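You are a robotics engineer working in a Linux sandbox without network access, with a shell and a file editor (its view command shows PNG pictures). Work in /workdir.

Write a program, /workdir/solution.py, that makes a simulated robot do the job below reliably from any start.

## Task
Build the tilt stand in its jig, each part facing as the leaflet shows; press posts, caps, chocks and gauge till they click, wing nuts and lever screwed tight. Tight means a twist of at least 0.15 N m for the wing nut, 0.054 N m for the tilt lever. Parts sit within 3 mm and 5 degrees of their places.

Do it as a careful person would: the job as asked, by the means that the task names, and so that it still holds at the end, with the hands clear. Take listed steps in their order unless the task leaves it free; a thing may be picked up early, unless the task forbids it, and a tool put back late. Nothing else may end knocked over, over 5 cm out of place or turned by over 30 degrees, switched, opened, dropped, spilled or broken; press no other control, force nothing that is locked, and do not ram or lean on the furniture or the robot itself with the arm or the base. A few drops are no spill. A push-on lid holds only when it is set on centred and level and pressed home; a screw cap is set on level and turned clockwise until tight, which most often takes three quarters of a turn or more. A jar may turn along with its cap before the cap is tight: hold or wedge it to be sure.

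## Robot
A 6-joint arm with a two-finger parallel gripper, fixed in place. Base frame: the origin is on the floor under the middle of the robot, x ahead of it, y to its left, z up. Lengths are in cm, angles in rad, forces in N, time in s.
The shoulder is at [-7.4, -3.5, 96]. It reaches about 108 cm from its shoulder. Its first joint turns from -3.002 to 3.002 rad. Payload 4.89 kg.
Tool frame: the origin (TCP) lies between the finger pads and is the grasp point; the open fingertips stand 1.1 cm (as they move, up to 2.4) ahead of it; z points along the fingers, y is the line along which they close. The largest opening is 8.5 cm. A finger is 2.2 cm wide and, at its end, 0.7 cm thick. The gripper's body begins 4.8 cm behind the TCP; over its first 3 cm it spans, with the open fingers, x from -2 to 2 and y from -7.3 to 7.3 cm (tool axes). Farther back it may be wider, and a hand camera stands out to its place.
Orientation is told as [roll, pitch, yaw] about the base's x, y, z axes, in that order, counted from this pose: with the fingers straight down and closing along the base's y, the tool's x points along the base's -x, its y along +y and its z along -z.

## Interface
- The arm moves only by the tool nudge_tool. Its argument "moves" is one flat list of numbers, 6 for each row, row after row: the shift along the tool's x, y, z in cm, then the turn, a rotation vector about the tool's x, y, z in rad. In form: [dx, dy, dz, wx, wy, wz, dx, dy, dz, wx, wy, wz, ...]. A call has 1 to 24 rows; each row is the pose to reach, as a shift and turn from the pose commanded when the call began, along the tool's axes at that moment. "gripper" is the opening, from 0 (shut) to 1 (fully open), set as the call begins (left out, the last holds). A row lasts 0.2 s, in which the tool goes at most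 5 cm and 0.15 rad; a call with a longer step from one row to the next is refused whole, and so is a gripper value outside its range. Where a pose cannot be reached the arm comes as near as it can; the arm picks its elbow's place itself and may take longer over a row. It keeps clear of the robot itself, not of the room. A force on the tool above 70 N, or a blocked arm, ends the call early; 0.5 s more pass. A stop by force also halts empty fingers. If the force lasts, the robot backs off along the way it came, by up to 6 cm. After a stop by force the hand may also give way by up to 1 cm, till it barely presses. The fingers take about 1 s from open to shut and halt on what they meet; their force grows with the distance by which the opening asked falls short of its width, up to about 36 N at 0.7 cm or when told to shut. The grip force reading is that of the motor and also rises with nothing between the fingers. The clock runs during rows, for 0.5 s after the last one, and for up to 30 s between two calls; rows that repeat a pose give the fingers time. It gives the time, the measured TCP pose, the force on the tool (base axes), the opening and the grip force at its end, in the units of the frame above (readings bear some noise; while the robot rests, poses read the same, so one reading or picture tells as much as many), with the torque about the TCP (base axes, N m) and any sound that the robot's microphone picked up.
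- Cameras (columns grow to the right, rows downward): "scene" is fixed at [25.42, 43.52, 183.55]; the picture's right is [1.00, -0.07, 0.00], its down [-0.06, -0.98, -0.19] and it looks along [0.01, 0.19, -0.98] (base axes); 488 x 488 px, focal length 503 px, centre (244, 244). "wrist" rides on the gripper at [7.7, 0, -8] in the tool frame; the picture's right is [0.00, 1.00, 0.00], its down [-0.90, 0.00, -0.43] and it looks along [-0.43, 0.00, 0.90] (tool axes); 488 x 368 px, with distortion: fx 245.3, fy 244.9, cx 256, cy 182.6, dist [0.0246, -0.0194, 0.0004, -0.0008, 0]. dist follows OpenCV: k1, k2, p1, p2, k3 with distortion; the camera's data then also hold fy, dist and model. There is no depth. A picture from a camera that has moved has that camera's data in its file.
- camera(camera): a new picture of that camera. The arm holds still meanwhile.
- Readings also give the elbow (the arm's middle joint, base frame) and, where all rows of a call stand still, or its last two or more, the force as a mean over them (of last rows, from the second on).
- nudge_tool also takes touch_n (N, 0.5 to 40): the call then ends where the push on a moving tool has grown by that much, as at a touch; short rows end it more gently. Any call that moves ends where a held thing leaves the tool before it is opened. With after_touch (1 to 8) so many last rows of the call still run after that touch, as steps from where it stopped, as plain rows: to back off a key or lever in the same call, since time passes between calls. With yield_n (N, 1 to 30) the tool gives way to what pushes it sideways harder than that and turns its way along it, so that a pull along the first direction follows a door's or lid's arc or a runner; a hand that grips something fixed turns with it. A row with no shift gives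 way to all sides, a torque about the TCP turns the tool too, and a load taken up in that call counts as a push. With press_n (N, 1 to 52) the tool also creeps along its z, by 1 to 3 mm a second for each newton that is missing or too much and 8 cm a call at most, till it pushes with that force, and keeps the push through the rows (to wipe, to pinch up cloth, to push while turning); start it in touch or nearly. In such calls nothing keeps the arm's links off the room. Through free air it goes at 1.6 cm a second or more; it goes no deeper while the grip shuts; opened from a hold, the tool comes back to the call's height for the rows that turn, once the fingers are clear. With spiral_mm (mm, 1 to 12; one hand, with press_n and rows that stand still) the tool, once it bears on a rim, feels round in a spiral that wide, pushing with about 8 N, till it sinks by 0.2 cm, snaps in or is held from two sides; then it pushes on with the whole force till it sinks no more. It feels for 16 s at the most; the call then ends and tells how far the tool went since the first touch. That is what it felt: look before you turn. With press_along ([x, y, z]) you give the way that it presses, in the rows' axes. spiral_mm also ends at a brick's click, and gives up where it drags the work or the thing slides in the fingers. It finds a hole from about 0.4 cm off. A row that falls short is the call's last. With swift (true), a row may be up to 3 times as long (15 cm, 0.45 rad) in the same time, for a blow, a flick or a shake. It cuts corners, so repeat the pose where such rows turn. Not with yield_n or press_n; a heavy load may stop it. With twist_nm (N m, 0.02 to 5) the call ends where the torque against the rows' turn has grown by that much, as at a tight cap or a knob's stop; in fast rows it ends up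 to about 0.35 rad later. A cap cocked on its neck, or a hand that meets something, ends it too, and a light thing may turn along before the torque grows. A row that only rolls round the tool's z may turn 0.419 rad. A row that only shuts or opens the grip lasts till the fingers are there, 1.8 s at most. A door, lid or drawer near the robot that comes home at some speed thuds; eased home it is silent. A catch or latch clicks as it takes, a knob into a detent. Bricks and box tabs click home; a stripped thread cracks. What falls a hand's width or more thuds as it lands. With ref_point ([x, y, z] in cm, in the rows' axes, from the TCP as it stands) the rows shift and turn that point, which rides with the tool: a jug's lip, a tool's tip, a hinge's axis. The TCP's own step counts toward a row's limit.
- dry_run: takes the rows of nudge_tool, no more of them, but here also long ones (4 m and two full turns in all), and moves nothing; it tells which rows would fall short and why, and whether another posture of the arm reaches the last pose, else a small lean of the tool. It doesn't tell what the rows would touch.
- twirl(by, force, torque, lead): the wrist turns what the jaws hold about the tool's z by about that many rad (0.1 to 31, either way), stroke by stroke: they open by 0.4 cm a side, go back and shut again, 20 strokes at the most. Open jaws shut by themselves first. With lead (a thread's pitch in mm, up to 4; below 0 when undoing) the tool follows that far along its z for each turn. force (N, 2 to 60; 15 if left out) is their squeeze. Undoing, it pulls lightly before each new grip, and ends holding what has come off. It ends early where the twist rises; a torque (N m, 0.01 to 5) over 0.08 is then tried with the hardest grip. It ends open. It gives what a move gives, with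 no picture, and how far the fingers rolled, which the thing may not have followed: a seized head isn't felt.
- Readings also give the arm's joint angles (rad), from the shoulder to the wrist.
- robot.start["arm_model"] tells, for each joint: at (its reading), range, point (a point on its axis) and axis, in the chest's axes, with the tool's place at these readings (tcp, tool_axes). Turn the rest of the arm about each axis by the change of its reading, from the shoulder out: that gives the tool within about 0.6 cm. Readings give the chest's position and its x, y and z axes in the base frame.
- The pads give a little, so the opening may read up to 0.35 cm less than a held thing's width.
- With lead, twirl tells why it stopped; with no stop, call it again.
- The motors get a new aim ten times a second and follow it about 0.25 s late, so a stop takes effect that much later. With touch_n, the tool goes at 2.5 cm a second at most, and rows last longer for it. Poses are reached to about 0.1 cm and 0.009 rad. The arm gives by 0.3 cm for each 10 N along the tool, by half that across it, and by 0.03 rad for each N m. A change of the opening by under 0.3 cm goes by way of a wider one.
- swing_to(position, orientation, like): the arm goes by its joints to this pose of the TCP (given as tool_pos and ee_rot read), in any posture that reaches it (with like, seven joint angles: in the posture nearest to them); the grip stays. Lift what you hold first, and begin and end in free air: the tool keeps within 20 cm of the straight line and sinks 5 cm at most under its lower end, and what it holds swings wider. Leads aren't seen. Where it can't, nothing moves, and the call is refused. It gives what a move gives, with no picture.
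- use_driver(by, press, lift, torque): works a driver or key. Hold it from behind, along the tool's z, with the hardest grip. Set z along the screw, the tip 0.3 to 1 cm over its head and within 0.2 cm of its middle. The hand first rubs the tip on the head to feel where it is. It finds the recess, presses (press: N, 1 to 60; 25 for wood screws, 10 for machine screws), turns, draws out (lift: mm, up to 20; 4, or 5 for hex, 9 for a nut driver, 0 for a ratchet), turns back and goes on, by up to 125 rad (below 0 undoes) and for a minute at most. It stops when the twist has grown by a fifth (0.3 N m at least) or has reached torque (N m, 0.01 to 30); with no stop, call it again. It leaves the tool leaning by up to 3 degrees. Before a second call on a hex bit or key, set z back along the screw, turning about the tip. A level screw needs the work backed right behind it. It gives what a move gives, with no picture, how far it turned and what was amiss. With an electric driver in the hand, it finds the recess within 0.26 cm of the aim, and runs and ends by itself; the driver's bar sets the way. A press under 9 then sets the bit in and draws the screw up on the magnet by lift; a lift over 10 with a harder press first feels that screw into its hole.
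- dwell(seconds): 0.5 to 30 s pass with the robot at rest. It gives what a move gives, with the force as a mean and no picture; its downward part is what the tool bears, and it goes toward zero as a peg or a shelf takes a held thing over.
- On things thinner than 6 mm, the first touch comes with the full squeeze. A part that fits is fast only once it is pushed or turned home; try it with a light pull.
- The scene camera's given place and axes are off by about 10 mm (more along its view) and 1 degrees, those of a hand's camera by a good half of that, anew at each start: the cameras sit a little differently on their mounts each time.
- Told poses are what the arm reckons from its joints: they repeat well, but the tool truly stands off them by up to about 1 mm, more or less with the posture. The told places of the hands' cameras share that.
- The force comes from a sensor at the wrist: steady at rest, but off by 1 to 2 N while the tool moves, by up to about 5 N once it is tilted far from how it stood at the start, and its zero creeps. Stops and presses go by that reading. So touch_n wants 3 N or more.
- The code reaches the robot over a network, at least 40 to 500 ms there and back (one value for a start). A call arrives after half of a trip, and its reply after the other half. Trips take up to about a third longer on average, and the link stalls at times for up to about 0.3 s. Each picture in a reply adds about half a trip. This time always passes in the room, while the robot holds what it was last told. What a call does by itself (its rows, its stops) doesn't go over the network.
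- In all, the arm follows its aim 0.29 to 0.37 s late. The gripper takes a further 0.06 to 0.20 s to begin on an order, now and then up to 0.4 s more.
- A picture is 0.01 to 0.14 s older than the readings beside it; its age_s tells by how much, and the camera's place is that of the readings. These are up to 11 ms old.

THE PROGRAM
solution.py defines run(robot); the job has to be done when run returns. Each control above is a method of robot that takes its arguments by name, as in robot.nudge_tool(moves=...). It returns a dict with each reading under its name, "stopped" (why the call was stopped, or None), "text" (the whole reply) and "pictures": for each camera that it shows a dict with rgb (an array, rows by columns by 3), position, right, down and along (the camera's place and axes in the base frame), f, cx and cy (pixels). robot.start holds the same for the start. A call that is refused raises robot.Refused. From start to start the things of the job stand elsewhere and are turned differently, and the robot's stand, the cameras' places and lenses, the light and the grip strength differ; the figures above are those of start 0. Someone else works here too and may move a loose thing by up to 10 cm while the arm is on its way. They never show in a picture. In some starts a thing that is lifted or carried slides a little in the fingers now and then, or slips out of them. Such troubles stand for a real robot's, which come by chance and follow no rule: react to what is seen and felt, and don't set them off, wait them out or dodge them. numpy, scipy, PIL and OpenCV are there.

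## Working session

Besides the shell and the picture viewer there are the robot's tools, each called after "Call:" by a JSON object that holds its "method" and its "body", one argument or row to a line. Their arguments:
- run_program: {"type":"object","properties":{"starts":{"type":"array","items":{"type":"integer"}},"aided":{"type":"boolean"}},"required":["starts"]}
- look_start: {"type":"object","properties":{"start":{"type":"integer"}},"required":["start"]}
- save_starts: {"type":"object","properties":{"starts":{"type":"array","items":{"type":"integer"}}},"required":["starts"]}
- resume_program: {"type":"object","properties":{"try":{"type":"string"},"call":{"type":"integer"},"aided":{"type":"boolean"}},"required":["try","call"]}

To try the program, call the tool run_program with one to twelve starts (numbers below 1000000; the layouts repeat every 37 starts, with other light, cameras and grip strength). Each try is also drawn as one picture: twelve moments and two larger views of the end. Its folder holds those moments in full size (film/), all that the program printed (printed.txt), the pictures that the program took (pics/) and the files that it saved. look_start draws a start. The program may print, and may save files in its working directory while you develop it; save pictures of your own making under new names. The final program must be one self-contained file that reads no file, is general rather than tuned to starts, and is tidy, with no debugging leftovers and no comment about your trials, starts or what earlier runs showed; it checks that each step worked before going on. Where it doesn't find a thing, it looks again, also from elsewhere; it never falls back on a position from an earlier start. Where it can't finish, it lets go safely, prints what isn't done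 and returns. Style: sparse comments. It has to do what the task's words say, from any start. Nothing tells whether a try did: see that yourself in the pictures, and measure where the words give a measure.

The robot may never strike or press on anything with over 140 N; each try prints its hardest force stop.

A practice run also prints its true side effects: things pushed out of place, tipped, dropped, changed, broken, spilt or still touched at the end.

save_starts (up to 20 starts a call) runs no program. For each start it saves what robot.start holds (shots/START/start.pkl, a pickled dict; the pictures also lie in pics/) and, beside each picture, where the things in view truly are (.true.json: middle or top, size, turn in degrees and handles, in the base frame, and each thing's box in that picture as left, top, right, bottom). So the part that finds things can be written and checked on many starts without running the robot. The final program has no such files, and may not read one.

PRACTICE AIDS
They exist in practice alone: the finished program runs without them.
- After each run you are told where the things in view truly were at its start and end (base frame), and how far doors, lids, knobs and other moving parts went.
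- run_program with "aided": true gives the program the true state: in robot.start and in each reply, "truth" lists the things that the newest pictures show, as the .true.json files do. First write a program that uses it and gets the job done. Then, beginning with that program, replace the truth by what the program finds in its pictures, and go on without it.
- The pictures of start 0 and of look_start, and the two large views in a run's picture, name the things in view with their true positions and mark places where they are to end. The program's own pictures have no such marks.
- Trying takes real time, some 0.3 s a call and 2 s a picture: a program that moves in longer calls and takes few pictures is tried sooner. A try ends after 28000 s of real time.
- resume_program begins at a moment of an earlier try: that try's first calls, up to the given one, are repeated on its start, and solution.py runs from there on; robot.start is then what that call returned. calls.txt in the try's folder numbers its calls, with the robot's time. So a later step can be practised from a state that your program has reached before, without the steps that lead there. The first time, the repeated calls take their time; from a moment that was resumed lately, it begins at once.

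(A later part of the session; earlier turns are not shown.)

```bash
cd /workdir && cat src/j_hands.py src/d_arm.py
```

```text
# ---------------------------------------------------------------- handling

ABOVE = 3.5


class Hands(Eyes):
    """Picks parts up and sets them down."""

    def pick(self, hold, lift=2.5):
        """Takes hold of a part, after a last look at it from above; tells whether it is in the hand."""
        arm, part = self.arm, hold.part
        away = way_out(part.T @ hold.G)
        if not self.go(shifted(part.T @ hold.G, away * ABOVE), hold.opening):
            return False
        view, others = self.snap(), self.bench.things(part)
        T = refine(part.shape, part.T, [view], others, [0.08, 0.08, 0.025, 0.004, 0.004, 0.02], (3, 2, 1.5))
        found, due = evidence(part.shape, T, [view], others)
        say('last look', untwist(inv(part.T) @ T), round(found), round(due)) #dbg
        if due > 12 and found < 0.4 * due:
            return False
        part.T = T
        tool = T @ hold.G
        arm.settle(shifted(tool, away * (ABOVE - 0.5)), 0.08)
        if arm.move(tool, step=0.5, hold=1, touch_n=5):
            arm.settle(tool, 0.05)
        if np.hypot(*untwist(inv(tool) @ arm.T)[[0, 2]]) < 0.2:
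            if hold.shallow and (part.kind == 'platform' or gap(fingers(hold.width), shifted(tool, -EZ * 0.25), others) < 0):
                arm.grip(hold.width + 0.6)
                arm.move(shifted(tool, -EZ * 0.5), step=0.08, touch_n=3)
                arm.press(3, 2)
            x, _, z, _, pitch, _ = untwist(inv(tool) @ arm.T)
            self.close_on(hold)
            say('grip', part.kind, hold.width, arm.opening, x, z, arm.force) #dbg
            if max(0.2, hold.width - 0.4) < arm.opening < hold.width + 0.2:
                hold.G = hold.G @ twist([x, 0, z, 0, pitch, 0])
                self.hold, part.held = hold, True
                if self.lift(lift) or not self.holding():
                    return self.still_held()
                self.hold, part.held = None, False
            arm.grip(hold.opening)
        say('pick failed', untwist(inv(tool) @ arm.T), arm.force, level=0) #dbg
        part.failed_grips.append(tool)
        self.withdraw(part)
        return False

    def close_on(self, hold):
        if hold.width > 0.8:
            self.arm.grip(hold.width - 0.2)
        self.arm.grip(0)

    def lift(self, height):
        """Lifts the held part; stops if it is caught on something."""
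        return self.arm.move(shifted(self.arm.T, EZ * height), step=0.5, touch_n=15)

    def withdraw(self, part):
        """Draws the open fingers off a part until they are above it."""
        arm = self.arm
        away = way_out(arm.T)
        overlap = apply(part.T, part.shape.corners)[:, 2].max() - apply(arm.T, hand(arm.opening).corners)[:, 2].min()
        goal = shifted(arm.T, away * max(2.0, (overlap + 2) / away[2]))
        arm.aim = arm.T
        arm.move(goal, step=1.2, hold=1)
        arm.settle(goal, 0.4)

    def let_go(self):
        arm, hold = self.arm, self.hold
        hold.part.T = arm.T @ inv(hold.G)
        self.hold, hold.part.held = None, False
        arm.grip(hold.release)
        self.withdraw(hold.part)

    def still_held(self):
        """Whether the part is in the fingers; if it has slipped out, it is looked for below."""
        if self.holding():
            return True
        arm, hold = self.arm, self.hold
        arm.wait(1.0)
        say('LOST', hold.part.kind, arm.opening, arm.T[:3, 3], level=0) #dbg
        if arm.opening > 0.2:
            hold.width = arm.opening
            self.put_back()
            return False
        below = apply(arm.T @ inv(hold.G), hold.part.shape.centre)
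        self.hold, hold.part.held, hold.part.T = None, False, None
        arm.move(self.plan.raised(arm.T, max(14, arm.T[2, 3] + 5)))
        self.bench.review(self.circle(self.bench.surface(below) + EZ, 7))
        return False

    def carry(self, tool):
        there = self.go(tool)
        if not self.still_held():
            return False
        if not there:
            raise Stuck('the way is blocked')
        return True

    def feel(self, view):
        """Measures in a picture how the part sits in the fingers."""
        hold = self.hold
        shape, tool = hold.part.shape, view.tool
        T = tool @ inv(hold.G)
        view.free[:] = True
        others = in_reach(shape, T, self.bench.things()) + [(fingers(view.opening), tool)]
        axes = np.c_[cross(tool[:3, 1], way_out(tool)), tool[:3, 1], way_out(tool)]
        pads = apply(hold.G, EZ * (reach_of_tips(hold.width) - 0.5))
        sigma = [0.04, 0.05, 0.08, 0.03 if hold.part.kind == 'platform' else 0.006, 0.02 if shape.radius > 2.8 else 0.006, 0.006]

        def fit(drop, swing):
            start = about(T, pads, np.r_[-drop * axes[:, 2], swing * axes[:, 1]])
            U = refine(shape, start, [view], others, sigma, (4, 3, 2, 1.5), axes, pivot=pads)
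            found, due = evidence(shape, U, [view], others)
            return found - 0.3 * due - 50 * abs(swing), found / due, U, due

        best = fit(0, 0)
        if best[1] < 0.6:
            # one picture hardly tells depth, so a slide counts only where it explains much more
            slid = max(itertools.starmap(fit, itertools.product((0, 0.2, 0.45, 0.7, 1.0), (0, -0.1, 0.1, -0.2, 0.2))), key=lambda r: r[0])
            if slid[0] > best[0] + 8 + 0.06 * best[3]:
                best = slid
        say('feel', round(best[0]), round(best[1], 2), untwist(inv(T) @ best[2])) #dbg
        if best[1] > 0.4:
            hold.G = inv(best[2]) @ tool
        view.load = [(shape.solids, tool @ inv(hold.G))]
        view.hide_hand()
        return best[1] > 0.4

    def set_down(self):
        """Sets the held part down at its goal, by touch."""
        arm, hold = self.arm, self.hold
        if not self.carry(shifted(hold.goal @ hold.G, EZ * 1.8)):
            return
        self.feel(self.snap())
        tool = hold.goal @ hold.G
        if not arm.kin.reaches(tool, 0.3):
            tool = shifted(arm.T, -EZ * 1.8)
        arm.settle(shifted(tool, EZ * 1.0), 0.1)
        arm.move(shifted(arm.aim, -EZ * 2.0), step=0.15, touch_n=3)
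        say('set down', (arm.T - tool)[2, 3], arm.force) #dbg
        if self.still_held():
            self.let_go()

    def put_back(self):
        """Sets the held part down where it came from, or on a free spot if that was a peg."""
        hold, part = self.hold, self.hold.part
        hold.goal, hold.release = part.T, max(hold.opening, hold.width + 0.7)
        if part.kind in HOMES:
            low = min(0, apply(hold.G, hand(hold.width).corners)[:, 2].min() - 0.1)
            self.plan.spot_cost(hold, pose(-EZ * low), self.plan.free_spots(part, part.centre))
        self.set_down()


# ---------------------------------------------------------------- arm

class Kinematics:
    """Closed-form inverse kinematics for the elbow-up posture, sized from the robot's own arm model."""

    def __init__(self, start):
        model = start['arm_model']
        point = np.array(model['point']) + start['chest position']
        axis = np.array(model['axis'])
        tcp = np.array(model['tcp']) + start['chest position']
        side = axis[1]
        flat = point - np.outer(point @ side, side)
        wrist = point[5] + axis[5] * ((point[6] - point[5]) @ axis[5])
        self.origin = np.r_[point[0, :2], point[1, 2]]
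        self.upper, self.fore = norm(flat[3] - flat[1]), norm(flat[4] - flat[3])
        self.link = abs((wrist - point[4]) @ axis[5])
        self.offset = (wrist - self.origin) @ side
        self.hand = norm(tcp - wrist)
        self.limits = np.array(model['range'])[[0, 1, 3, 4, 5, 6]]
        self.heading = 0.0

    def reframe(self, D):
        self.origin, self.heading = apply(inv(D), self.origin), self.heading + yaw_of(D)

    def frame(self, p, z):
        """Joints 1 to 5 for a tool at p pointing along z, the tool's axes at zero roll, and the reach to spare."""
        w = p - self.hand * z - self.origin
        q1 = np.arctan2(w[1], w[0]) - np.arcsin(min(1.0, self.offset / max(norm(w[:2]), 1e-6)))
        out, side, _ = rz(q1).T
        link = unit(cross(z, side))
        r, h = (w - self.link * link) @ out, (w - self.link * link)[2]
        a, b = self.upper, self.fore
        q3 = np.arccos(np.clip((r * r + h * h - a * a - b * b) / (2 * a * b), -1, 1))
        q2 = np.arctan2(r, h) - np.arctan2(b * np.sin(q3), a + b * np.cos(q3))
        q4 = q2 + q3 + np.arctan2(link[2], link @ out)
        q5 = np.arccos(np.clip(z @ side, -1, 1))
        return np.array([wrap(q1 + self.heading), q2, q3, q4, q5]), np.array([-link, cross(link, z), z]).T, a + b - np.hypot(r, h)

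    def links(self, T):
        """Points along the wrist and the forearm."""
        q, R, _ = self.frame(T[:3, 3], T[:3, 2])
        out, side, _ = rz(q[0] - self.heading).T
        wrist = T[:3, 3] - self.hand * T[:3, 2]
        knuckle = wrist + self.link * R[:, 0]
        end = knuckle - self.offset * side
        elbow = self.origin + self.upper * (np.sin(q[1]) * out + np.cos(q[1]) * EZ)
        return np.array([wrist + 5 * T[:3, 2], wrist - 2 * T[:3, 2], knuckle, knuckle + 2 * R[:, 0], (knuckle + end) / 2, end,
                         (3 * end + elbow) / 4, (end + elbow) / 2])

    def solve(self, T):
        q, R, spare = self.frame(T[:3, 3], T[:3, 2])
        return np.r_[q, np.arctan2(T[:3, 0] @ R[:, 1], T[:3, 0] @ R[:, 0])], spare

    def roll(self, T):
        return self.solve(T)[0][5]

    def with_roll(self, p, z, roll):
        return pose(p, self.frame(p, z)[1] @ rz(roll))

    def reaches(self, T, spare=1.0, margin=0.06):
        q, left = self.solve(T)
        others = [0, 1, 3, 4, 5]
        within = (q > self.limits[:, 0] + margin) & (q < self.limits[:, 1] - margin)
        return left > spare and within[others].all() and q[2] < 2.6 and 0.45 < q[4] < PI - 0.45

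    def path(self, start, goal, step=4.0, turn=0.13):
        """A straight line on which the last joint turns evenly, so that it never runs into its stop."""
        r0, r1 = self.roll(start), self.roll(goal)
        lean = rotvec(turn_to(start[:3, 2], goal[:3, 2]))
        count = max(1, int(np.ceil(norm(goal[:3, 3] - start[:3, 3]) / step)))
        while True:
            poses = [self.with_roll(start[:3, 3] * (1 - t) + goal[:3, 3] * t, rot(lean * t) @ start[:3, 2], r0 + (r1 - r0) * t)
                     for t in np.arange(1, count + 1) / count]
            widest = max(norm(rotvec(inv(a) @ b)) for a, b in zip([start] + poses, poses))
            if widest <= turn:
                return poses
            count = max(count + 1, int(count * widest / turn))


class Arm:
    """The robot's controls in terms of poses. aim is the pose last commanded, T the one measured."""

    def __init__(self, robot):
        self.robot = robot
        self.kin = Kinematics(robot.start)
        self.frame = HERE
        self.clicks = 0
        self.note(robot.start)
        self.aim = self.T

    def reframe(self, D):
        self.frame = self.frame @ D
        self.T, self.aim = inv(D) @ self.T, inv(D) @ self.aim
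        self.kin.reframe(D)

    def note(self, reply):
        self.T = inv(self.frame) @ pose(reply['tool_pos'], Rotation.from_euler('xyz', reply['ee_rot']).as_matrix() @ DOWN)
        self.force = np.array(reply.get('mean force', reply['force']), float) @ self.frame[:3, :3]
        self.torque = np.array(reply['torque'], float) @ self.frame[:3, :3]
        self.opening = reply['opening']
        self.stopped = bool(reply['stopped']) or 'out of reach' in reply['text']
        heard = ' '.join(line for line in reply['text'].splitlines() if line.startswith('heard'))
        self.clicks += 'snap' in heard or 'click' in heard

    def rows(self, poses, jaw=None, **options):
        """Runs through the poses; tells whether it got to the last."""
        if jaw is not None:
            options['gripper'] = float(np.clip(jaw / 8.5, 0, 1))
        for i in range(0, len(poses), 24):
            back = inv(self.aim)
            self.note(self.robot.nudge_tool(moves=[float(x) for T in poses[i:i + 24] for x in untwist(back @ T)], **options))
            self.aim = self.T if self.stopped or 'press_n' in options else poses[i:i + 24][-1]
            if self.stopped:
                return False
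        return True

    def move(self, *goals, step=4.0, hold=0, fast=False, **options):
        poses, start = [], self.aim
        for goal in goals:
            poses += self.kin.path(start, goal, 8.0, 0.3) if fast else self.kin.path(start, goal, step)
            start = goal
            poses += [goal] * fast
        return self.rows(poses + [start] * hold, **options, **({'swift': True} if fast else {}))

    def settle(self, goal, within=0.025):
        """In free air, brings the measured pose onto the goal."""
        for _ in range(4):
            error = untwist(inv(self.T) @ goal)
            if norm(error[:3]) + 3 * norm(error[3:]) < within:
                break
            self.aim = self.T
            self.move(goal, step=1.5, hold=1)
        self.aim = self.T

    def press(self, force, rows=5, **options):
        self.rows([self.aim] * rows, press_n=force, press_along=[float(v) for v in -self.aim[2, :3]], **options)

    def grip(self, opening):
        self.rows([self.aim], jaw=opening)

    def wait(self, seconds=0.5):
        self.note(self.robot.dwell(seconds=seconds))

    def view(self, camera='wrist'):
        view = View(self.robot.camera(camera=camera)['pictures'][camera], self.frame)
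        view.tool, view.opening = self.T, self.opening
        return view
```

```bash
cd /workdir && cat tmp/n.sh; grep -n "LOST\|NO PLAN" runs/021_start30/notes.txt runs/021_start36/notes.txt; W=190 tmp/n.sh 021_start30 285 345
```

```text
#!/bin/bash
# n.sh run [from] [to]
grep -v -e "spot \[" -e "> stopped in row .*: the force on the tool changed" /workdir/runs/$1/notes.txt | sed 's/; the commanded pose.*//; s/| stopped in row.*//' | awk -v a=${2:-0} -v b=${3:-99999} '$1>=a && $1<=b' | cut -c1-${W:-150}
runs/021_start30/notes.txt:107:310 t599 LOST post 0 [-4.552 -5.178 8.493]
runs/021_start30/notes.txt:155:399 t742 LOST platform 0 [18.136 14.495 14.683]
runs/021_start36/notes.txt:95:280 t559 LOST post 0 [-4.481 -5.265 8.694]
runs/021_start36/notes.txt:98:299 t589 NO PLAN post [-4.51 -7.793 0.46]
runs/021_start36/notes.txt:101:311 t609 NO PLAN post [-3.986 -6.883 0.572]
runs/021_start36/notes.txt:104:323 t629 NO PLAN post [-4.002 -7.793 0.442]
runs/021_start36/notes.txt:107:335 t648 NO PLAN post [-3.951 -7.804 0.438]
runs/021_start36/notes.txt:110:347 t668 NO PLAN post [-3.915 -7.787 0.446]
runs/021_start36/notes.txt:113:359 t688 NO PLAN post [-3.903 -7.801 0.462]
runs/021_start36/notes.txt:116:371 t707 NO PLAN post [-3.824 -7.808 0.488]
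runs/021_start36/notes.txt:119:383 t726 NO PLAN post [-3.765 -7.793 0.449]
runs/021_start36/notes.txt:131:423 t786 NO PLAN post [-3.757 -7.795 0.441]
runs/021_start36/notes.txt:134:435 t805 NO PLAN post [-3.726 -7.811 0.444]
291 t568 tight [0.17 0.18 0.23 0.26 0.36 0.36 0.42] [0.04 0.04 0.03 0.04 0.04 0.03 0.04]
294 t571 SITS right wing nut [0.017 -0.057 0.11 0.002 0 0.032] 76 94
301 t581 inspect post 64 0.73 6.371 [16 -9 2.689] 0
301 t581 plan True 1.29 2.49 2.49 value -0.115 slant 0 0 G [0 0 5.649] to [-4.53 -5.2 0.8] 0
303 t586 last look [0.007 -0.024 -0.011 0.005 -0 -0] 43 56
307 t592 grip post 1.29 1.27 -0.024 -0.025 [0.12 -0.01 -0.58]
309 t597    > stopped in row 9: the held thing left the tool
310 t599 LOST post 0 [-4.552 -5.178 8.493]
317 t609 HUNT post 0 4
335 t643 inspect post 61 0.7 8.114 [6.022 -7.102 3.491] 0
335 t643 plan True 1.29 2.49 2.49 value -0.115 slant 0 0 G [0 0 5.649] to [-4.53 -5.2 0.8] 0
337 t648 last look [-0.006 0.019 0.001 0.001 0 -0.001] 42 56
345 t659 grip post 1.29 1.27 0.037 0.048 [0.31 -0.18 -0.76]
```

```bash
cd /workdir && W=190 tmp/n.sh 021_start36 255 400
```

```text
257 t522 SITS right wing nut [0.01 -0.034 0.058 -0 -0.001 0.082] 74 93
264 t532 inspect post 76 0.78 7.894 [16.012 -8.997 2.688] 0
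264 t532 plan True 1.29 2.49 2.49 value -0.115 slant 0 0 G [0 0 5.649] to [-4.53 -5.2 0.8] 0
266 t537 last look [0.021 -0.044 -0.004 0.003 0 -0.001] 45 57
277 t553 grip post 1.29 1.27 -0.029 -0.029 [0.035 -0.191 0.26]
279 t557    > stopped in row 9: the held thing left the tool
280 t559 LOST post 0 [-4.481 -5.265 8.694]
293 t579 inspect post 31 0.54 0.001 [-4.243 -6.777 0.646] 1.57
299 t589 inspect post 61 0.58 0.031 [-4.51 -7.793 0.36] 1.549
299 t589 NO PLAN post [-4.51 -7.793 0.46]
305 t599 inspect post 23 0.55 0.096 [-3.973 -6.939 0.438] 1.502
311 t609 inspect post 63 0.58 0.086 [-3.986 -6.883 0.472] 1.51
311 t609 NO PLAN post [-3.986 -6.883 0.572]
317 t619 inspect post 28 0.57 0.037 [-3.98 -6.828 0.551] 1.545
323 t629 inspect post 68 0.6 0.012 [-4.002 -7.793 0.342] 1.562
323 t629 NO PLAN post [-4.002 -7.793 0.442]
329 t639 inspect post 29 0.53 0.002 [-3.955 -7.847 0.375] 1.569
335 t648 inspect post 54 0.53 0.009 [-3.951 -7.804 0.338] 1.564
335 t648 NO PLAN post [-3.951 -7.804 0.438]
341 t658 inspect post 34 0.57 0.001 [-3.914 -7.823 0.377] 1.57
347 t668 inspect post 58 0.55 0.002 [-3.915 -7.787 0.346] 1.569
347 t668 NO PLAN post [-3.915 -7.787 0.446]
353 t678 inspect post 34 0.56 0.001 [-3.908 -7.797 0.363] 1.57
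359 t688 inspect post 69 0.59 0.001 [-3.903 -7.801 0.362] 1.57
359 t688 NO PLAN post [-3.903 -7.801 0.462]
365 t698 inspect post 35 0.58 0.002 [-3.844 -7.818 0.369] 1.57
371 t707 inspect post 62 0.54 0 [-3.824 -7.808 0.388] 1.571
371 t707 NO PLAN post [-3.824 -7.808 0.488]
377 t717 inspect post 27 0.52 0.001 [-3.798 -7.768 0.373] 1.57
383 t726 inspect post 69 0.6 0.003 [-3.765 -7.793 0.349] 1.569
383 t726 NO PLAN post [-3.765 -7.793 0.449]
389 t737 inspect post 75 0.75 4.156 [21.017 -9.011 2.688] 0
389 t737 plan True 1.29 2.49 2.49 value -0.115 slant 0 0 G [0 0 5.649] to [-4.53 -5.2 0.8] 0
391 t740 last look [0.017 -0.037 -0.012 0.003 -0.002 -0.002] 46 57
400 t752 grip post 1.29 1.27 -0.016 0.014 [-0.354 -0.594 0.03]
```

```bash
cd /workdir && W=190 tmp/n.sh 021_start36 400 520; echo; W=190 tmp/n.sh 021_start30 345 420; ls runs/021_start36 runs/021_start36/film
```

```text
400 t752 grip post 1.29 1.27 -0.016 0.014 [-0.354 -0.594 0.03]
403 t758 feel 33 0.74 [0.025 0.022 -0.093 0.006 -0.009 -0]
403 t758 host [0.022 0.033 0.041 0 -0 -0.004] 241 279
408 t766    > heard: snap 
408 t766 down 0 0.147 0.97 [0.777 -1.485 -0.5] [-0.014 -0.041]
411 t769 SITS left post [0.025 0.074 0.008 0.001 -0.002 0.001] 42 54
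417 t777 inspect post 36 0.61 0.001 [-3.747 -7.83 0.369] 1.57
423 t786 inspect post 65 0.6 0.01 [-3.757 -7.795 0.341] 1.564
423 t786 NO PLAN post [-3.757 -7.795 0.441]
429 t796 inspect post 30 0.55 0.001 [-3.73 -7.792 0.375] 1.57
435 t805 inspect post 64 0.62 0.001 [-3.726 -7.811 0.344] 1.57
435 t805 NO PLAN post [-3.726 -7.811 0.444]
441 t815 inspect post 14 0.55 0
447 t825 inspect post 70 0.76 4.718 [6.623 -7.227 3.49] 0
447 t825 plan True 1.29 2.49 2.49 value -0.115 slant 0 0 G [0 0 5.649] to [4.53 -5.2 0.8] 0
449 t829 last look [-0.032 0.038 0.008 0 0.004 0.001] 42 57
458 t841 grip post 1.29 1.27 0.013 0.013 [-0.106 -0.46 0.17]
461 t845 feel 33 0.73 [-0.04 -0.015 -0.01 -0.003 0.001 0]
461 t845 host [-0.089 -0.029 0.102 0.001 0.002 0.012] 151 215
465 t853    > heard: snap 
465 t853 down 0 -0.052 0.97 [-0.071 -0.071 0.1] [0.052 -0.019]
468 t856 SITS right post [0.028 0.012 0 0.001 -0 0] 43 55
474 t865 inspect platform 507 0.72 inf [21.313 8.89 2.264] 0.002
474 t865 plan True 0.57 1.77 1.77 value 0.379 slant 0.002 0 G [-0 4.905 3.564] to [0 0 5.96] 0
476 t868 last look [-0.019 0.007 -0.056 0.002 -0.002 0.001] 229 338
483 t879 grip platform 0.57 0.6 -0.021 0.045 [-0.156 -0.509 0.19]
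486 t886 feel 116 0.77 [0.058 0.042 -0.018 0.011 -0.005 0.001]
486 t886 host [0.003 -0.031 -0.005 0 0 -0.001] 90 96
491 t896 down 0 0.01 1.1 [-0.141 -0.141 -1.8] [0.022 0.033]
494 t899 SITS platform [0.113 -0.005 -0.003 -0.005 -0.003 0.003] 256 325
500 t907 inspect cap 112 0.85 3.131 [-31.503 6.3 0.674] 0
500 t907 plan True 1.38 2.58 3.58 value -0.245 slant 0 0.005 G [0 -0 2.878] to [-8.901 -0.016 6.532] 0.005
502 t910 last look [0 -0.024 -0.021 0.001 -0.001 0.011] 58 69
507 t919 grip cap 1.38 1.4 0.007 -0.007 [-0.078 0.12 0.19]
510 t924 feel 36 0.72 [-0.017 -0.034 0.024 -0.001 0.002 -0.001]
510 t924 host [0.123 -0.035 0.006 0 0 0.002] 91 106
515 t932    > heard: snap 
515 t932 down 0 -0.035 0.6 [-0.212 -0.071 0.5] [-0.011 0.028]
518 t935 SITS left cap [-0.046 -0.013 -0.079 0 0.001 -0.009] 62 72

345 t659 grip post 1.29 1.27 0.037 0.048 [0.31 -0.18 -0.76]
348 t664 feel 24 0.62 [-0.039 0.042 -0.032 -0.001 0.006 0]
348 t664 host [0.028 0.027 0.037 -0.001 -0 -0.004] 307 324
353 t672    > heard: snap 
353 t672 down 0 -0.02 0.97 [1.2 0.001 -0.5] [-0.008 -0.03]
356 t676 SITS left post [-0.018 0.025 -0.07 0.001 -0.002 0.001] 37 54
362 t684 inspect post 73 0.78 5.697 [20.997 -9 2.689] 0
362 t684 plan True 1.29 2.49 2.49 value -0.115 slant 0 0 G [0 0 5.649] to [4.53 -5.2 0.8] 0
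364 t688 last look [0.001 -0.026 -0.014 0.004 -0 0.001] 44 56
373 t701 grip post 1.29 1.27 0.069 0.002 [0.44 -0.31 -0.71]
376 t706 feel 21 0.59 [-0.003 0.051 -0.065 0.003 -0 0]
376 t706 host [-0.032 0.018 0.015 0.001 0 0.001] 159 207
381 t715    > heard: snap 
381 t715 down 0 0.019 0.97 [0.5 -0.1 -0.1] [-0.039 0.005]
384 t718 SITS right post [-0.002 -0.031 -0.042 -0.001 -0.004 0] 41 54
390 t727 inspect platform 350 0.75 inf [21.315 8.881 2.268] 0.001
390 t727 plan True 0.57 1.77 1.77 value 0.032 slant 0.261 0.262 G [-0.584 4.905 3.706] to [0 0 5.96] 0
392 t730 last look [-0.008 -0.006 -0.038 -0 0.004 -0.002] 263 344
396 t737 grip platform 0.57 0.6 0.006 -0.019 [-0.019 -0.89 -0.57]
398 t741    > stopped in row 9: the held thing left the tool
399 t742 LOST platform 0 [18.136 14.495 14.683]
412 t760 inspect platform 390 0.73 inf [21.013 10.271 2.268] 0.002
412 t760 plan True 0.57 1.77 1.77 value 0.032 slant 0.261 0.262 G [-0.584 4.905 3.706] to [0 0 5.96] 0
414 t763 last look [0.022 -0 -0.031 0 -0 -0] 262 346
runs/021_start36:
calls.txt
film
film.png
log.pkl
notes.txt
pics
printed.txt
solution.py

runs/021_start36/film:
00_0s.png
01_31s.png
02_100s.png
03_142s.png
04_201s.png
05_325s.png
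06_447s.png
07_688s.png
08_809s.png
09_948s.png
10_1173s.png
11_1314s.png
```

```bash
cd /workdir && cat src/g_bench.py src/i_eyes.py
```

```text
# ---------------------------------------------------------------- what lies where

class Part:
    def __init__(self, kind):
        self.kind, self.shape = kind, SHAPES[kind]
        self.T = None
        self.held = self.fitted = False
        self.setbacks = self.moves = 0
        self.failed_grips = []

    @property
    def centre(self):
        return apply(self.T, self.shape.centre)


def ground(x, y):
    board = (abs(x) < BOARD_X[1]) & (y > BOARD_Y[0]) & (y < BOARD_Y[1])
    return np.where((abs(x) < 11.6) & (abs(y) < 8.4), BASE_TOP, np.where(board, 0.0, TABLE))


def greyness(view):
    """How much each pixel looks like steel or black plastic with a sharp edge near by, between 0 and 1."""
    red, yellow, light = cv2.split(view.tone - view.tint)
    warm = red + yellow
    usual = cv2.medianBlur(np.clip(128 + 50 * light, 0, 255).astype(np.uint8), 41).astype(np.float32) / 50 - 2.56
    grey = np.maximum(np.exp(-((warm - 0.45) / 0.22) ** 2), np.clip(3 * (abs(light - usual) - 0.4), 0, 1))
    gy, gx = np.gradient(cv2.merge([1.5 * warm, light]), axis=(0, 1))
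    sharp = cv2.dilate((gx ** 2 + gy ** 2).sum(2), np.ones((7, 7), np.uint8))
    return grey * sharp / (sharp + 0.08 ** 2)


class Bench:
    """The jig, the leaflet and the parts, as last seen."""

    CELL = 0.25

    def __init__(self):
        self.base = HERE
        self.leaflet = pose((0, 24, TABLE), rot(EX * LEAFLET_LEAN))
        self.parts = [Part(kind) for kind in KIT]
        self.suspects = []
        # the kind of part being fitted and its place, where one that is lost may have stayed
        self.site = None
        self.grid = np.stack(np.meshgrid(np.arange(-52, 52, self.CELL), np.arange(-18.5, 32, self.CELL), [0]), -1)[:, :, 0]

    def things(self, *without):
        return ([(TABLE_TOP, HERE), (BOARD, HERE), (BASE, self.base), (HOLDERS, HERE), (LEAFLET, self.leaflet), (WALLS, HERE)]
                + [(p.shape, p.T) for p in self.parts if p.T is not None and not p.held and p not in without])

    def missing(self):
        return [p for p in self.parts if p.T is None]

    def loose(self, kind=None):
        return [p for p in self.parts if kind in (p.kind, None) and p.T is not None and not p.held and not p.fitted]

    def in_the_way(self, part):
        """Whether the part lies on the platform, or any of it over the base."""
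        if part.T is None or part.kind == 'platform':
            return False
        over_base = (abs(apply(part.T, part.shape.hull)[:, :2]) < BASE.hi[:2]).all(1).any()
        return over_base or BASE_TOP <= self.surface(part.centre)[2] < part.centre[2]

    def surface(self, points):
        """The points brought down onto the table, the board, the base or the platform's deck."""
        height = ground(points[..., 0], points[..., 1])
        platform = self.parts[0]
        if platform.T is not None and not platform.held:
            deck = apply(inv(platform.T), points) * (1, 1, 0) + EZ * DECK
            height = np.where(platform.shape.solids[0].depth(deck) < 0.01, apply(platform.T, deck)[..., 2], height)
        return points * (1, 1, 0) + np.multiply.outer(height, EZ)

    def find_leaflet(self, views):
        across = np.arange(-20, 21, 2.0)
        sheet = np.array([(x, y, 0) for x in across for y in (0.5, 2, 4, 7)] + [(x, y, 0) for x in (-20.5, 20.5) for y in range(1, 14)])
        beside = np.array([(x, -1.2, 0) for x in across] + [(x, y, 0) for x in (-22, 22) for y in range(1, 14)])
        shifts = np.stack(np.meshgrid(np.arange(-14, 14.1), np.arange(18, 34, 0.7), [TABLE]), -1).reshape(-1, 1, 3)
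        whites = []
        for view in views:
            red, yellow, light = cv2.split(view.tone - view.tint)
            whites.append(cv2.GaussianBlur(((abs(red + yellow - 0.48) < 0.2) & (light > -0.2) & view.free).astype(np.float32), (0, 0), 2))
        best = (-np.inf, None)
        for yaw in np.arange(-0.28, 0.29, 0.04):
            R = rz(yaw) @ rot(EX * LEAFLET_LEAN)
            score = sum(sign * sample(white, view.pixel(points @ R.T + shifts), cv2.BORDER_CONSTANT).mean(1)
                        for view, white in zip(views, whites) for sign, points in ((1, sheet), (-1, beside)))
            if score.max() > best[0]:
                best = (score.max(), pose(shifts[score.argmax(), 0], R))
        self.leaflet = best[1]

    def votes(self, views, layers, height, blur):
        """A map of the bench: how far the views agree that something of the layer stands there."""
        total, count = 0, 0
        known = [([s for s in shape.solids if s.tag not in ('table', 'board', 'base', 'plate')], T) for shape, T in self.things() if shape is not WALLS]
        known += [(LEAFLET.solids, shifted(self.leaflet, (x, -1, 0))) for x in (-1.5, 1.5)]
        shadows = [(p.shape.solids[:1], shifted(p.T, (x, -0.3, -p.T[2, 3] - 0.5))) for p in self.loose('platform') for x in (-0.5, 0.5)]
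        decks = [(p.shape.solids[:1], p.T) for p in self.parts[:1] if p.T is not None and not p.held]
        floor = self.surface(self.grid)
        points, on_deck = floor + EZ * height, floor[..., 2] > BASE_TOP
        for view, layer in zip(views, layers):
            free = view.free & ~view.cover(known, 2) & view.cover([(TABLE_TOP.solids, HERE)], 1)
            uv, weight = view.pixel(points), np.minimum(1, (30 / np.linalg.norm(points - view.eye, axis=2)) ** 3)
            for usable, where in ((free & ~view.cover(decks + shadows, 2), ~on_deck), (free & ~ndimage.binary_dilation(~view.cover(decks), iterations=3), on_deck)):
                total = total + where * weight * sample((layer * usable).astype(np.float32), uv, cv2.BORDER_CONSTANT)
                count = count + where * weight * sample(usable.astype(np.float32), uv, cv2.BORDER_CONSTANT)
        return cv2.GaussianBlur(total / (count + 0.6), (0, 0), blur / self.CELL)

    def peaks(self, votes, least, apart):
        rows, cols = np.nonzero((votes == ndimage.maximum_filter(votes, int(2 * apart / self.CELL) + 1)) & (votes > least))
        order = np.argsort(-votes[rows, cols])
        return self.surface(self.grid[rows[order], cols[order]])

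    def viewing(self, views, point, most=4):
        """The nearest views that show a point."""
        def shows(view):
            uv = view.pixel(point + np.vstack([np.eye(3), -np.eye(3)]))
            return view.sees(uv, 6).sum() >= 5 and not any(
                shape.entry(apply(inv(T), view.eye), apply(inv(T), point[None] + EZ))[0] < 1 for shape, T in self.things()[:5])
        return sorted(filter(shows, views), key=lambda v: norm(v.eye - point))[:most]

    def identify(self, spot, kinds, views, count=6):
        """The kind of part that fits best at a spot on the bench: (merit, share of edges seen, pose, kind)."""
        results = [(-np.inf, 0, None, None)]
        for kind in kinds:
            tall = SHAPES[kind].radius > 2.5
            centre = spot + EZ * (2.0 if tall else 0.9)
            near = self.viewing(views, centre)
            if len(near) > 1:
                results.append((*locate(kind, centre, near, self.things(), count, 8 if tall else 6), kind))
        value, share, T, kind = max(results, key=lambda r: r[0])
        if 0.4 < share < 0.68 and value > 10:
            centre = apply(T, SHAPES[kind].centre)
            results.append((*locate(kind, centre, self.viewing(views, centre, 5) or near, self.things(), 2 * count), kind))
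        return max(results, key=lambda r: r[0])

    def claim(self, kind, T):
        next(p for p in self.missing() if p.kind == kind).T = T

    def search(self, views):
        """Looks in the views for every part whose place is not known."""
        if self.site and any(p.kind == self.site[0] for p in self.missing()):
            value, share, T, kind = self.identify(self.site[1], self.site[:1], views)
            if share > 0.6 and value > 25:
                self.claim(kind, T)
        for kind in [p.kind for p in self.missing() if p.kind in HUES]:
            size = SHAPES[kind].radius
            votes = self.votes(views, [v.colour(kind) for v in views], 2.2 if kind == 'platform' else 0.8, size / 4)
            for spot in self.peaks(votes, 0.12, size)[:3]:
                value, share, T, _ = self.identify(spot, [kind], views)
                if share > 0.4 and value > 0:
                    self.claim(kind, T)
                    break
        for kind, homes in HOMES.items():
            for home in homes:
                shape = SHAPES[kind]
                near = self.viewing(views, home + shape.centre)
                if len(near) > 1 and any(p.kind == kind for p in self.missing()) and not any(norm(T[:3, 3] - home) < 1 for _, T in self.things()):
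                    T = refine(shape, pose(home), near, (), FLAT * (0.1, 0.1, 10, 1, 1, 0.01), (2, 2, 1.5))
                    if np.divide(*evidence(shape, T, near, self.things())) > 0.5:
                        self.claim(kind, T)
        if all(p.kind in HUES for p in self.missing()):
            return
        layers = [greyness(v) * (1 - 0.8 * seams(v, [(BOARD, HERE)])) for v in views]
        for spot in self.peaks(self.votes(views, layers, 0.6, 0.6), 0.12, 1.5)[:20]:
            kinds = {p.kind for p in self.missing()} - set(HUES)
            if not kinds or any(p.shape.depth(apply(inv(p.T), spot + EZ * 0.6)) < 0.9 for p in self.parts if p.T is not None):
                continue
            value, share, T, kind = self.identify(spot, sorted(kinds), views)
            say('spot', spot[:2], kind, round(max(value, -99)), round(share, 2), level=2) #dbg
            if share > 0.6 and value > 30:
                self.claim(kind, T)
            elif value > 5 and all(norm(spot - other) > 3 for _, other in self.suspects):
                self.suspects.append((value, spot))

    def review(self, views, *without):
        """Forgets the loose parts that are no longer where they were, and looks for the missing ones."""
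        for part in self.loose():
            if part not in without:
                near, others = self.viewing(views, part.centre), self.things(part)
                found, due = evidence(part.shape, refine(part.shape, part.T, near, others, FREE / 8, (3, 2)), near, others)
                if len(near) > 1 and due > 40 and found < 0.38 * due:
                    say('gone', part.kind, part.centre, found, due) #dbg
                    part.T = None
        if self.missing():
            self.search(views)


# ---------------------------------------------------------------- looking

class Stuck(Exception):
    """A step that cannot be done."""


# where the camera looks on the bench: x, y, distance, the way it faces and its tilt
STATIONS = ([(x, 3, 28, 1.4, -0.15) for x in (32, 10, -12, -36)] + [(x, y, 28, 0, 0) for x, y in ((-34, 4), (-14, -4), (10, 8), (34, 0))]
            + [(x, 3, 28, -1.7, -0.15) for x in (36, 14, -8, -30)])


class Eyes:
    """Moves the hand about and keeps the bench up to date from its camera."""

    def __init__(self, robot):
        self.arm = Arm(robot)
        self.lens, self.bench = Lens(), Bench()
        self.plan = Planner(self.arm.kin, self.bench)
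        self.hold = self.board_height = None

    def go(self, goal, opening=None):
        """Travels through free air; tells whether it got there."""
        arm, plan = self.arm, self.plan
        step = 1.5 if self.hold and self.hold.part.kind == 'platform' else 4.0
        for _ in range(3):
            arm.aim = start = arm.T
            end = arm.opening if opening is None else opening
            openings = np.linspace(arm.opening, end, int(abs(end - arm.opening) / 2 + 1.9))
            while len(openings) > 1 and start[2, 3] < 25 and plan.clearance(start, openings) < 0.6:
                start = plan.raised(start, start[2, 3] + 1.5)
            if start is not arm.aim:
                arm.move(start, hold=1)
            if arm.move(*plan.route(start, goal, openings, self.hold), step=step, fast=not self.hold, hold=1, jaw=opening):
                return True
            if self.hold and not self.holding():
                return False
            arm.move(plan.raised(arm.T, arm.T[2, 3] + 3))
        return False

    def holding(self):
        return self.arm.opening > max(self.hold.width - 0.45, 0.2)

    def snap(self):
        view = self.arm.view()
        if self.hold:
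            view.load = [(self.hold.part.shape.solids, view.tool @ inv(self.hold.G))]
        self.lens.place(view)
        view.hide_hand()
        return view

    def look(self, target, aims):
        """Pictures of the target from those of the (distance, yaw, tilt) that the arm can get to."""
        tools = [self.plan.viewpoint(np.asarray(target, float), *aim) for aim in aims]
        tools = sorted((T for T in tools if T is not None), key=self.arm.kin.roll, reverse=bool(self.arm.kin.roll(self.arm.T) > 0))
        return [self.snap() for tool in tools if self.go(tool, 8.5)]

    def tour(self, stations):
        return [view for x, y, *aim in stations for view in self.look((x, y, 0), [aim])]

    def find_jig(self):
        """Finds the board in the scene, then measures it and the wrist camera against each other."""
        for part in self.bench.loose():
            part.T = None
        for _ in range(3):
            scene = self.arm.view('scene')
            _, rough = spot_board([scene], [scene.eye + scene.T[:3, 2] * d for d in range(80, 141, 4)], np.arange(90) * PI / 45, 36)
            self.arm.reframe(rough)
            self.lens = Lens()
            views = self.tour([(0, 1, 42, 0, -0.25)] + STATIONS)
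            for view in views:
                view.hide_hand(20)
            _, rough = spot_board(views, [EZ * z for z in np.arange(-8, 8.1, 0.7)], np.arange(-0.1, 0.11, 0.02), 7)
            jig, share = self.lens.calibrate(views, rough)
            if share > 0.35:
                self.adopt(jig, views)
                self.bench.find_leaflet(views)
                self.bench.search(views)
                self.board_height = self.board_height or self.arm.frame[2, 3] + self.sound_base()
                self.adopt(pose(EZ * (self.board_height - self.arm.frame[2, 3])), views)
                self.adopt(self.lens.calibrate(views, HERE, height_known=True)[0], views)
                return
        raise Stuck('the jig is not found')

    def adopt(self, jig, views):
        jig = level(jig)
        self.arm.reframe(jig)
        self.lens.offset = self.lens.offset @ jig[:3, :3]
        for view, slack in zip(views, self.lens.slacks):
            view.told, view.tool = inv(jig) @ view.told, inv(jig) @ view.tool
            self.lens.place(view, slack)
            view.hide_hand()

    def sound_base(self):
        """By how much the base stands higher than the pictures make out, felt with the fingertips."""
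        arm = self.arm
        for x, y in ((0, 0), (-3, 2), (3, 2)):
            tool = arm.kin.with_roll(np.array([x, y, BASE_TOP + reach_of_tips(0)]), -EZ, 0)
            if self.plan.room(shifted(tool, EZ), 0, self.bench.things()) > 0.9 and self.go(shifted(tool, EZ * 0.8), 0):
                arm.move(shifted(tool, -EZ * 0.5), step=0.1, touch_n=3)
                say('sound', arm.T[2, 3] - tool[2, 3], arm.force) #dbg
                arm.press(5, 4)
                rise = arm.T[2, 3] - tool[2, 3]
                say('sound', rise, arm.force) #dbg
                arm.move(shifted(tool, EZ * 2))
                if abs(rise) < 0.4:
                    return rise
        return 0.0

    def circle(self, centre, radius=2.0, along=None, phase=0.0):
        """Close pictures of a place from three sides: evenly spread, or along a direction and square to it."""
        outward = centre - self.arm.kin.origin
        x, y, _ = outward if along is None else along * np.sign(along @ outward)
        spread, tilt = (2.1, 0.05) if along is None else (PI / 2, 0.22)
        return self.look(centre, [(16.5 + radius, np.arctan2(y, x) - PI / 2 + phase + turn, tilt) for turn in (-spread, 0, spread)])

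    def inspect(self, part):
        """Measures a loose part from close by, from more sides if in doubt; tells whether it is there."""
        kind, shape, others = part.kind, part.shape, self.bench.things(part)
        longest = [axis for axis in part.T[:3, np.argsort(shape.lo - shape.hi)].T if abs(axis[2]) < 0.8][0]
        along = longest if kind in ('cap', 'gauge') or kind == 'post' and abs(part.T[2, 2]) < 0.8 else None
        views = self.circle(part.centre, shape.radius, along, 0.3 * np.sin(2.0 * part.setbacks))
        for again in (False, True):
            views += self.circle(part.centre, shape.radius, phase=0.8) if again else []
            best = polish(kind, refine(shape, part.T, views, others, reaches=(5, 3)), views, others)
            if best[1] < 0.72 and len(views) > 1:
                best = max(best, locate(kind, part.centre, views, others), key=lambda r: r[0])
            there = best[1] > 0.52 and best[0] > 15
            part.T, lead = facing(kind, best[2], views, others) if there else (None, 0)
            say('inspect', kind, round(best[0]), round(best[1], 2), lead, *((part.centre, tilt_of(part.T)) if there else ())) #dbg
            if not there or lead > 2.5 and best[1] > 0.6:
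                break
        if there:
            x, y, z = apply(part.T, shape.corners).T
            part.T = shifted(laid_true(kind, part.T) if kind in ROUND else part.T, EZ * np.clip((np.minimum(ground(x, y), 0) - z).max(), 0, 0.1))
        self.bench.review(views, part)
        return there

    def hunt(self, kind):
        """Looks for the missing parts of a kind: at doubtful spots, all over the bench, and again from other places."""
        bench = self.bench

        def lacking():
            return any(p.kind == kind for p in bench.missing())

        for stations in ([], STATIONS, [(x + 8 * np.sign(x), y + 5 * side, 24, yaw, tilt) for side in SIDES for x, y, _, yaw, tilt in STATIONS]):
            if lacking(): say('HUNT', kind, len(stations), len(bench.suspects), level=0) #dbg
            if stations and lacking():
                bench.review(self.tour(stations))
            for _ in range(4):
                if lacking() and bench.suspects:
                    bench.suspects.sort(key=lambda s: s[0])
                    bench.review(self.circle(bench.suspects.pop()[1] + EZ))
        if not bench.loose(kind):
            raise Stuck(f'no {kind} is found')
```

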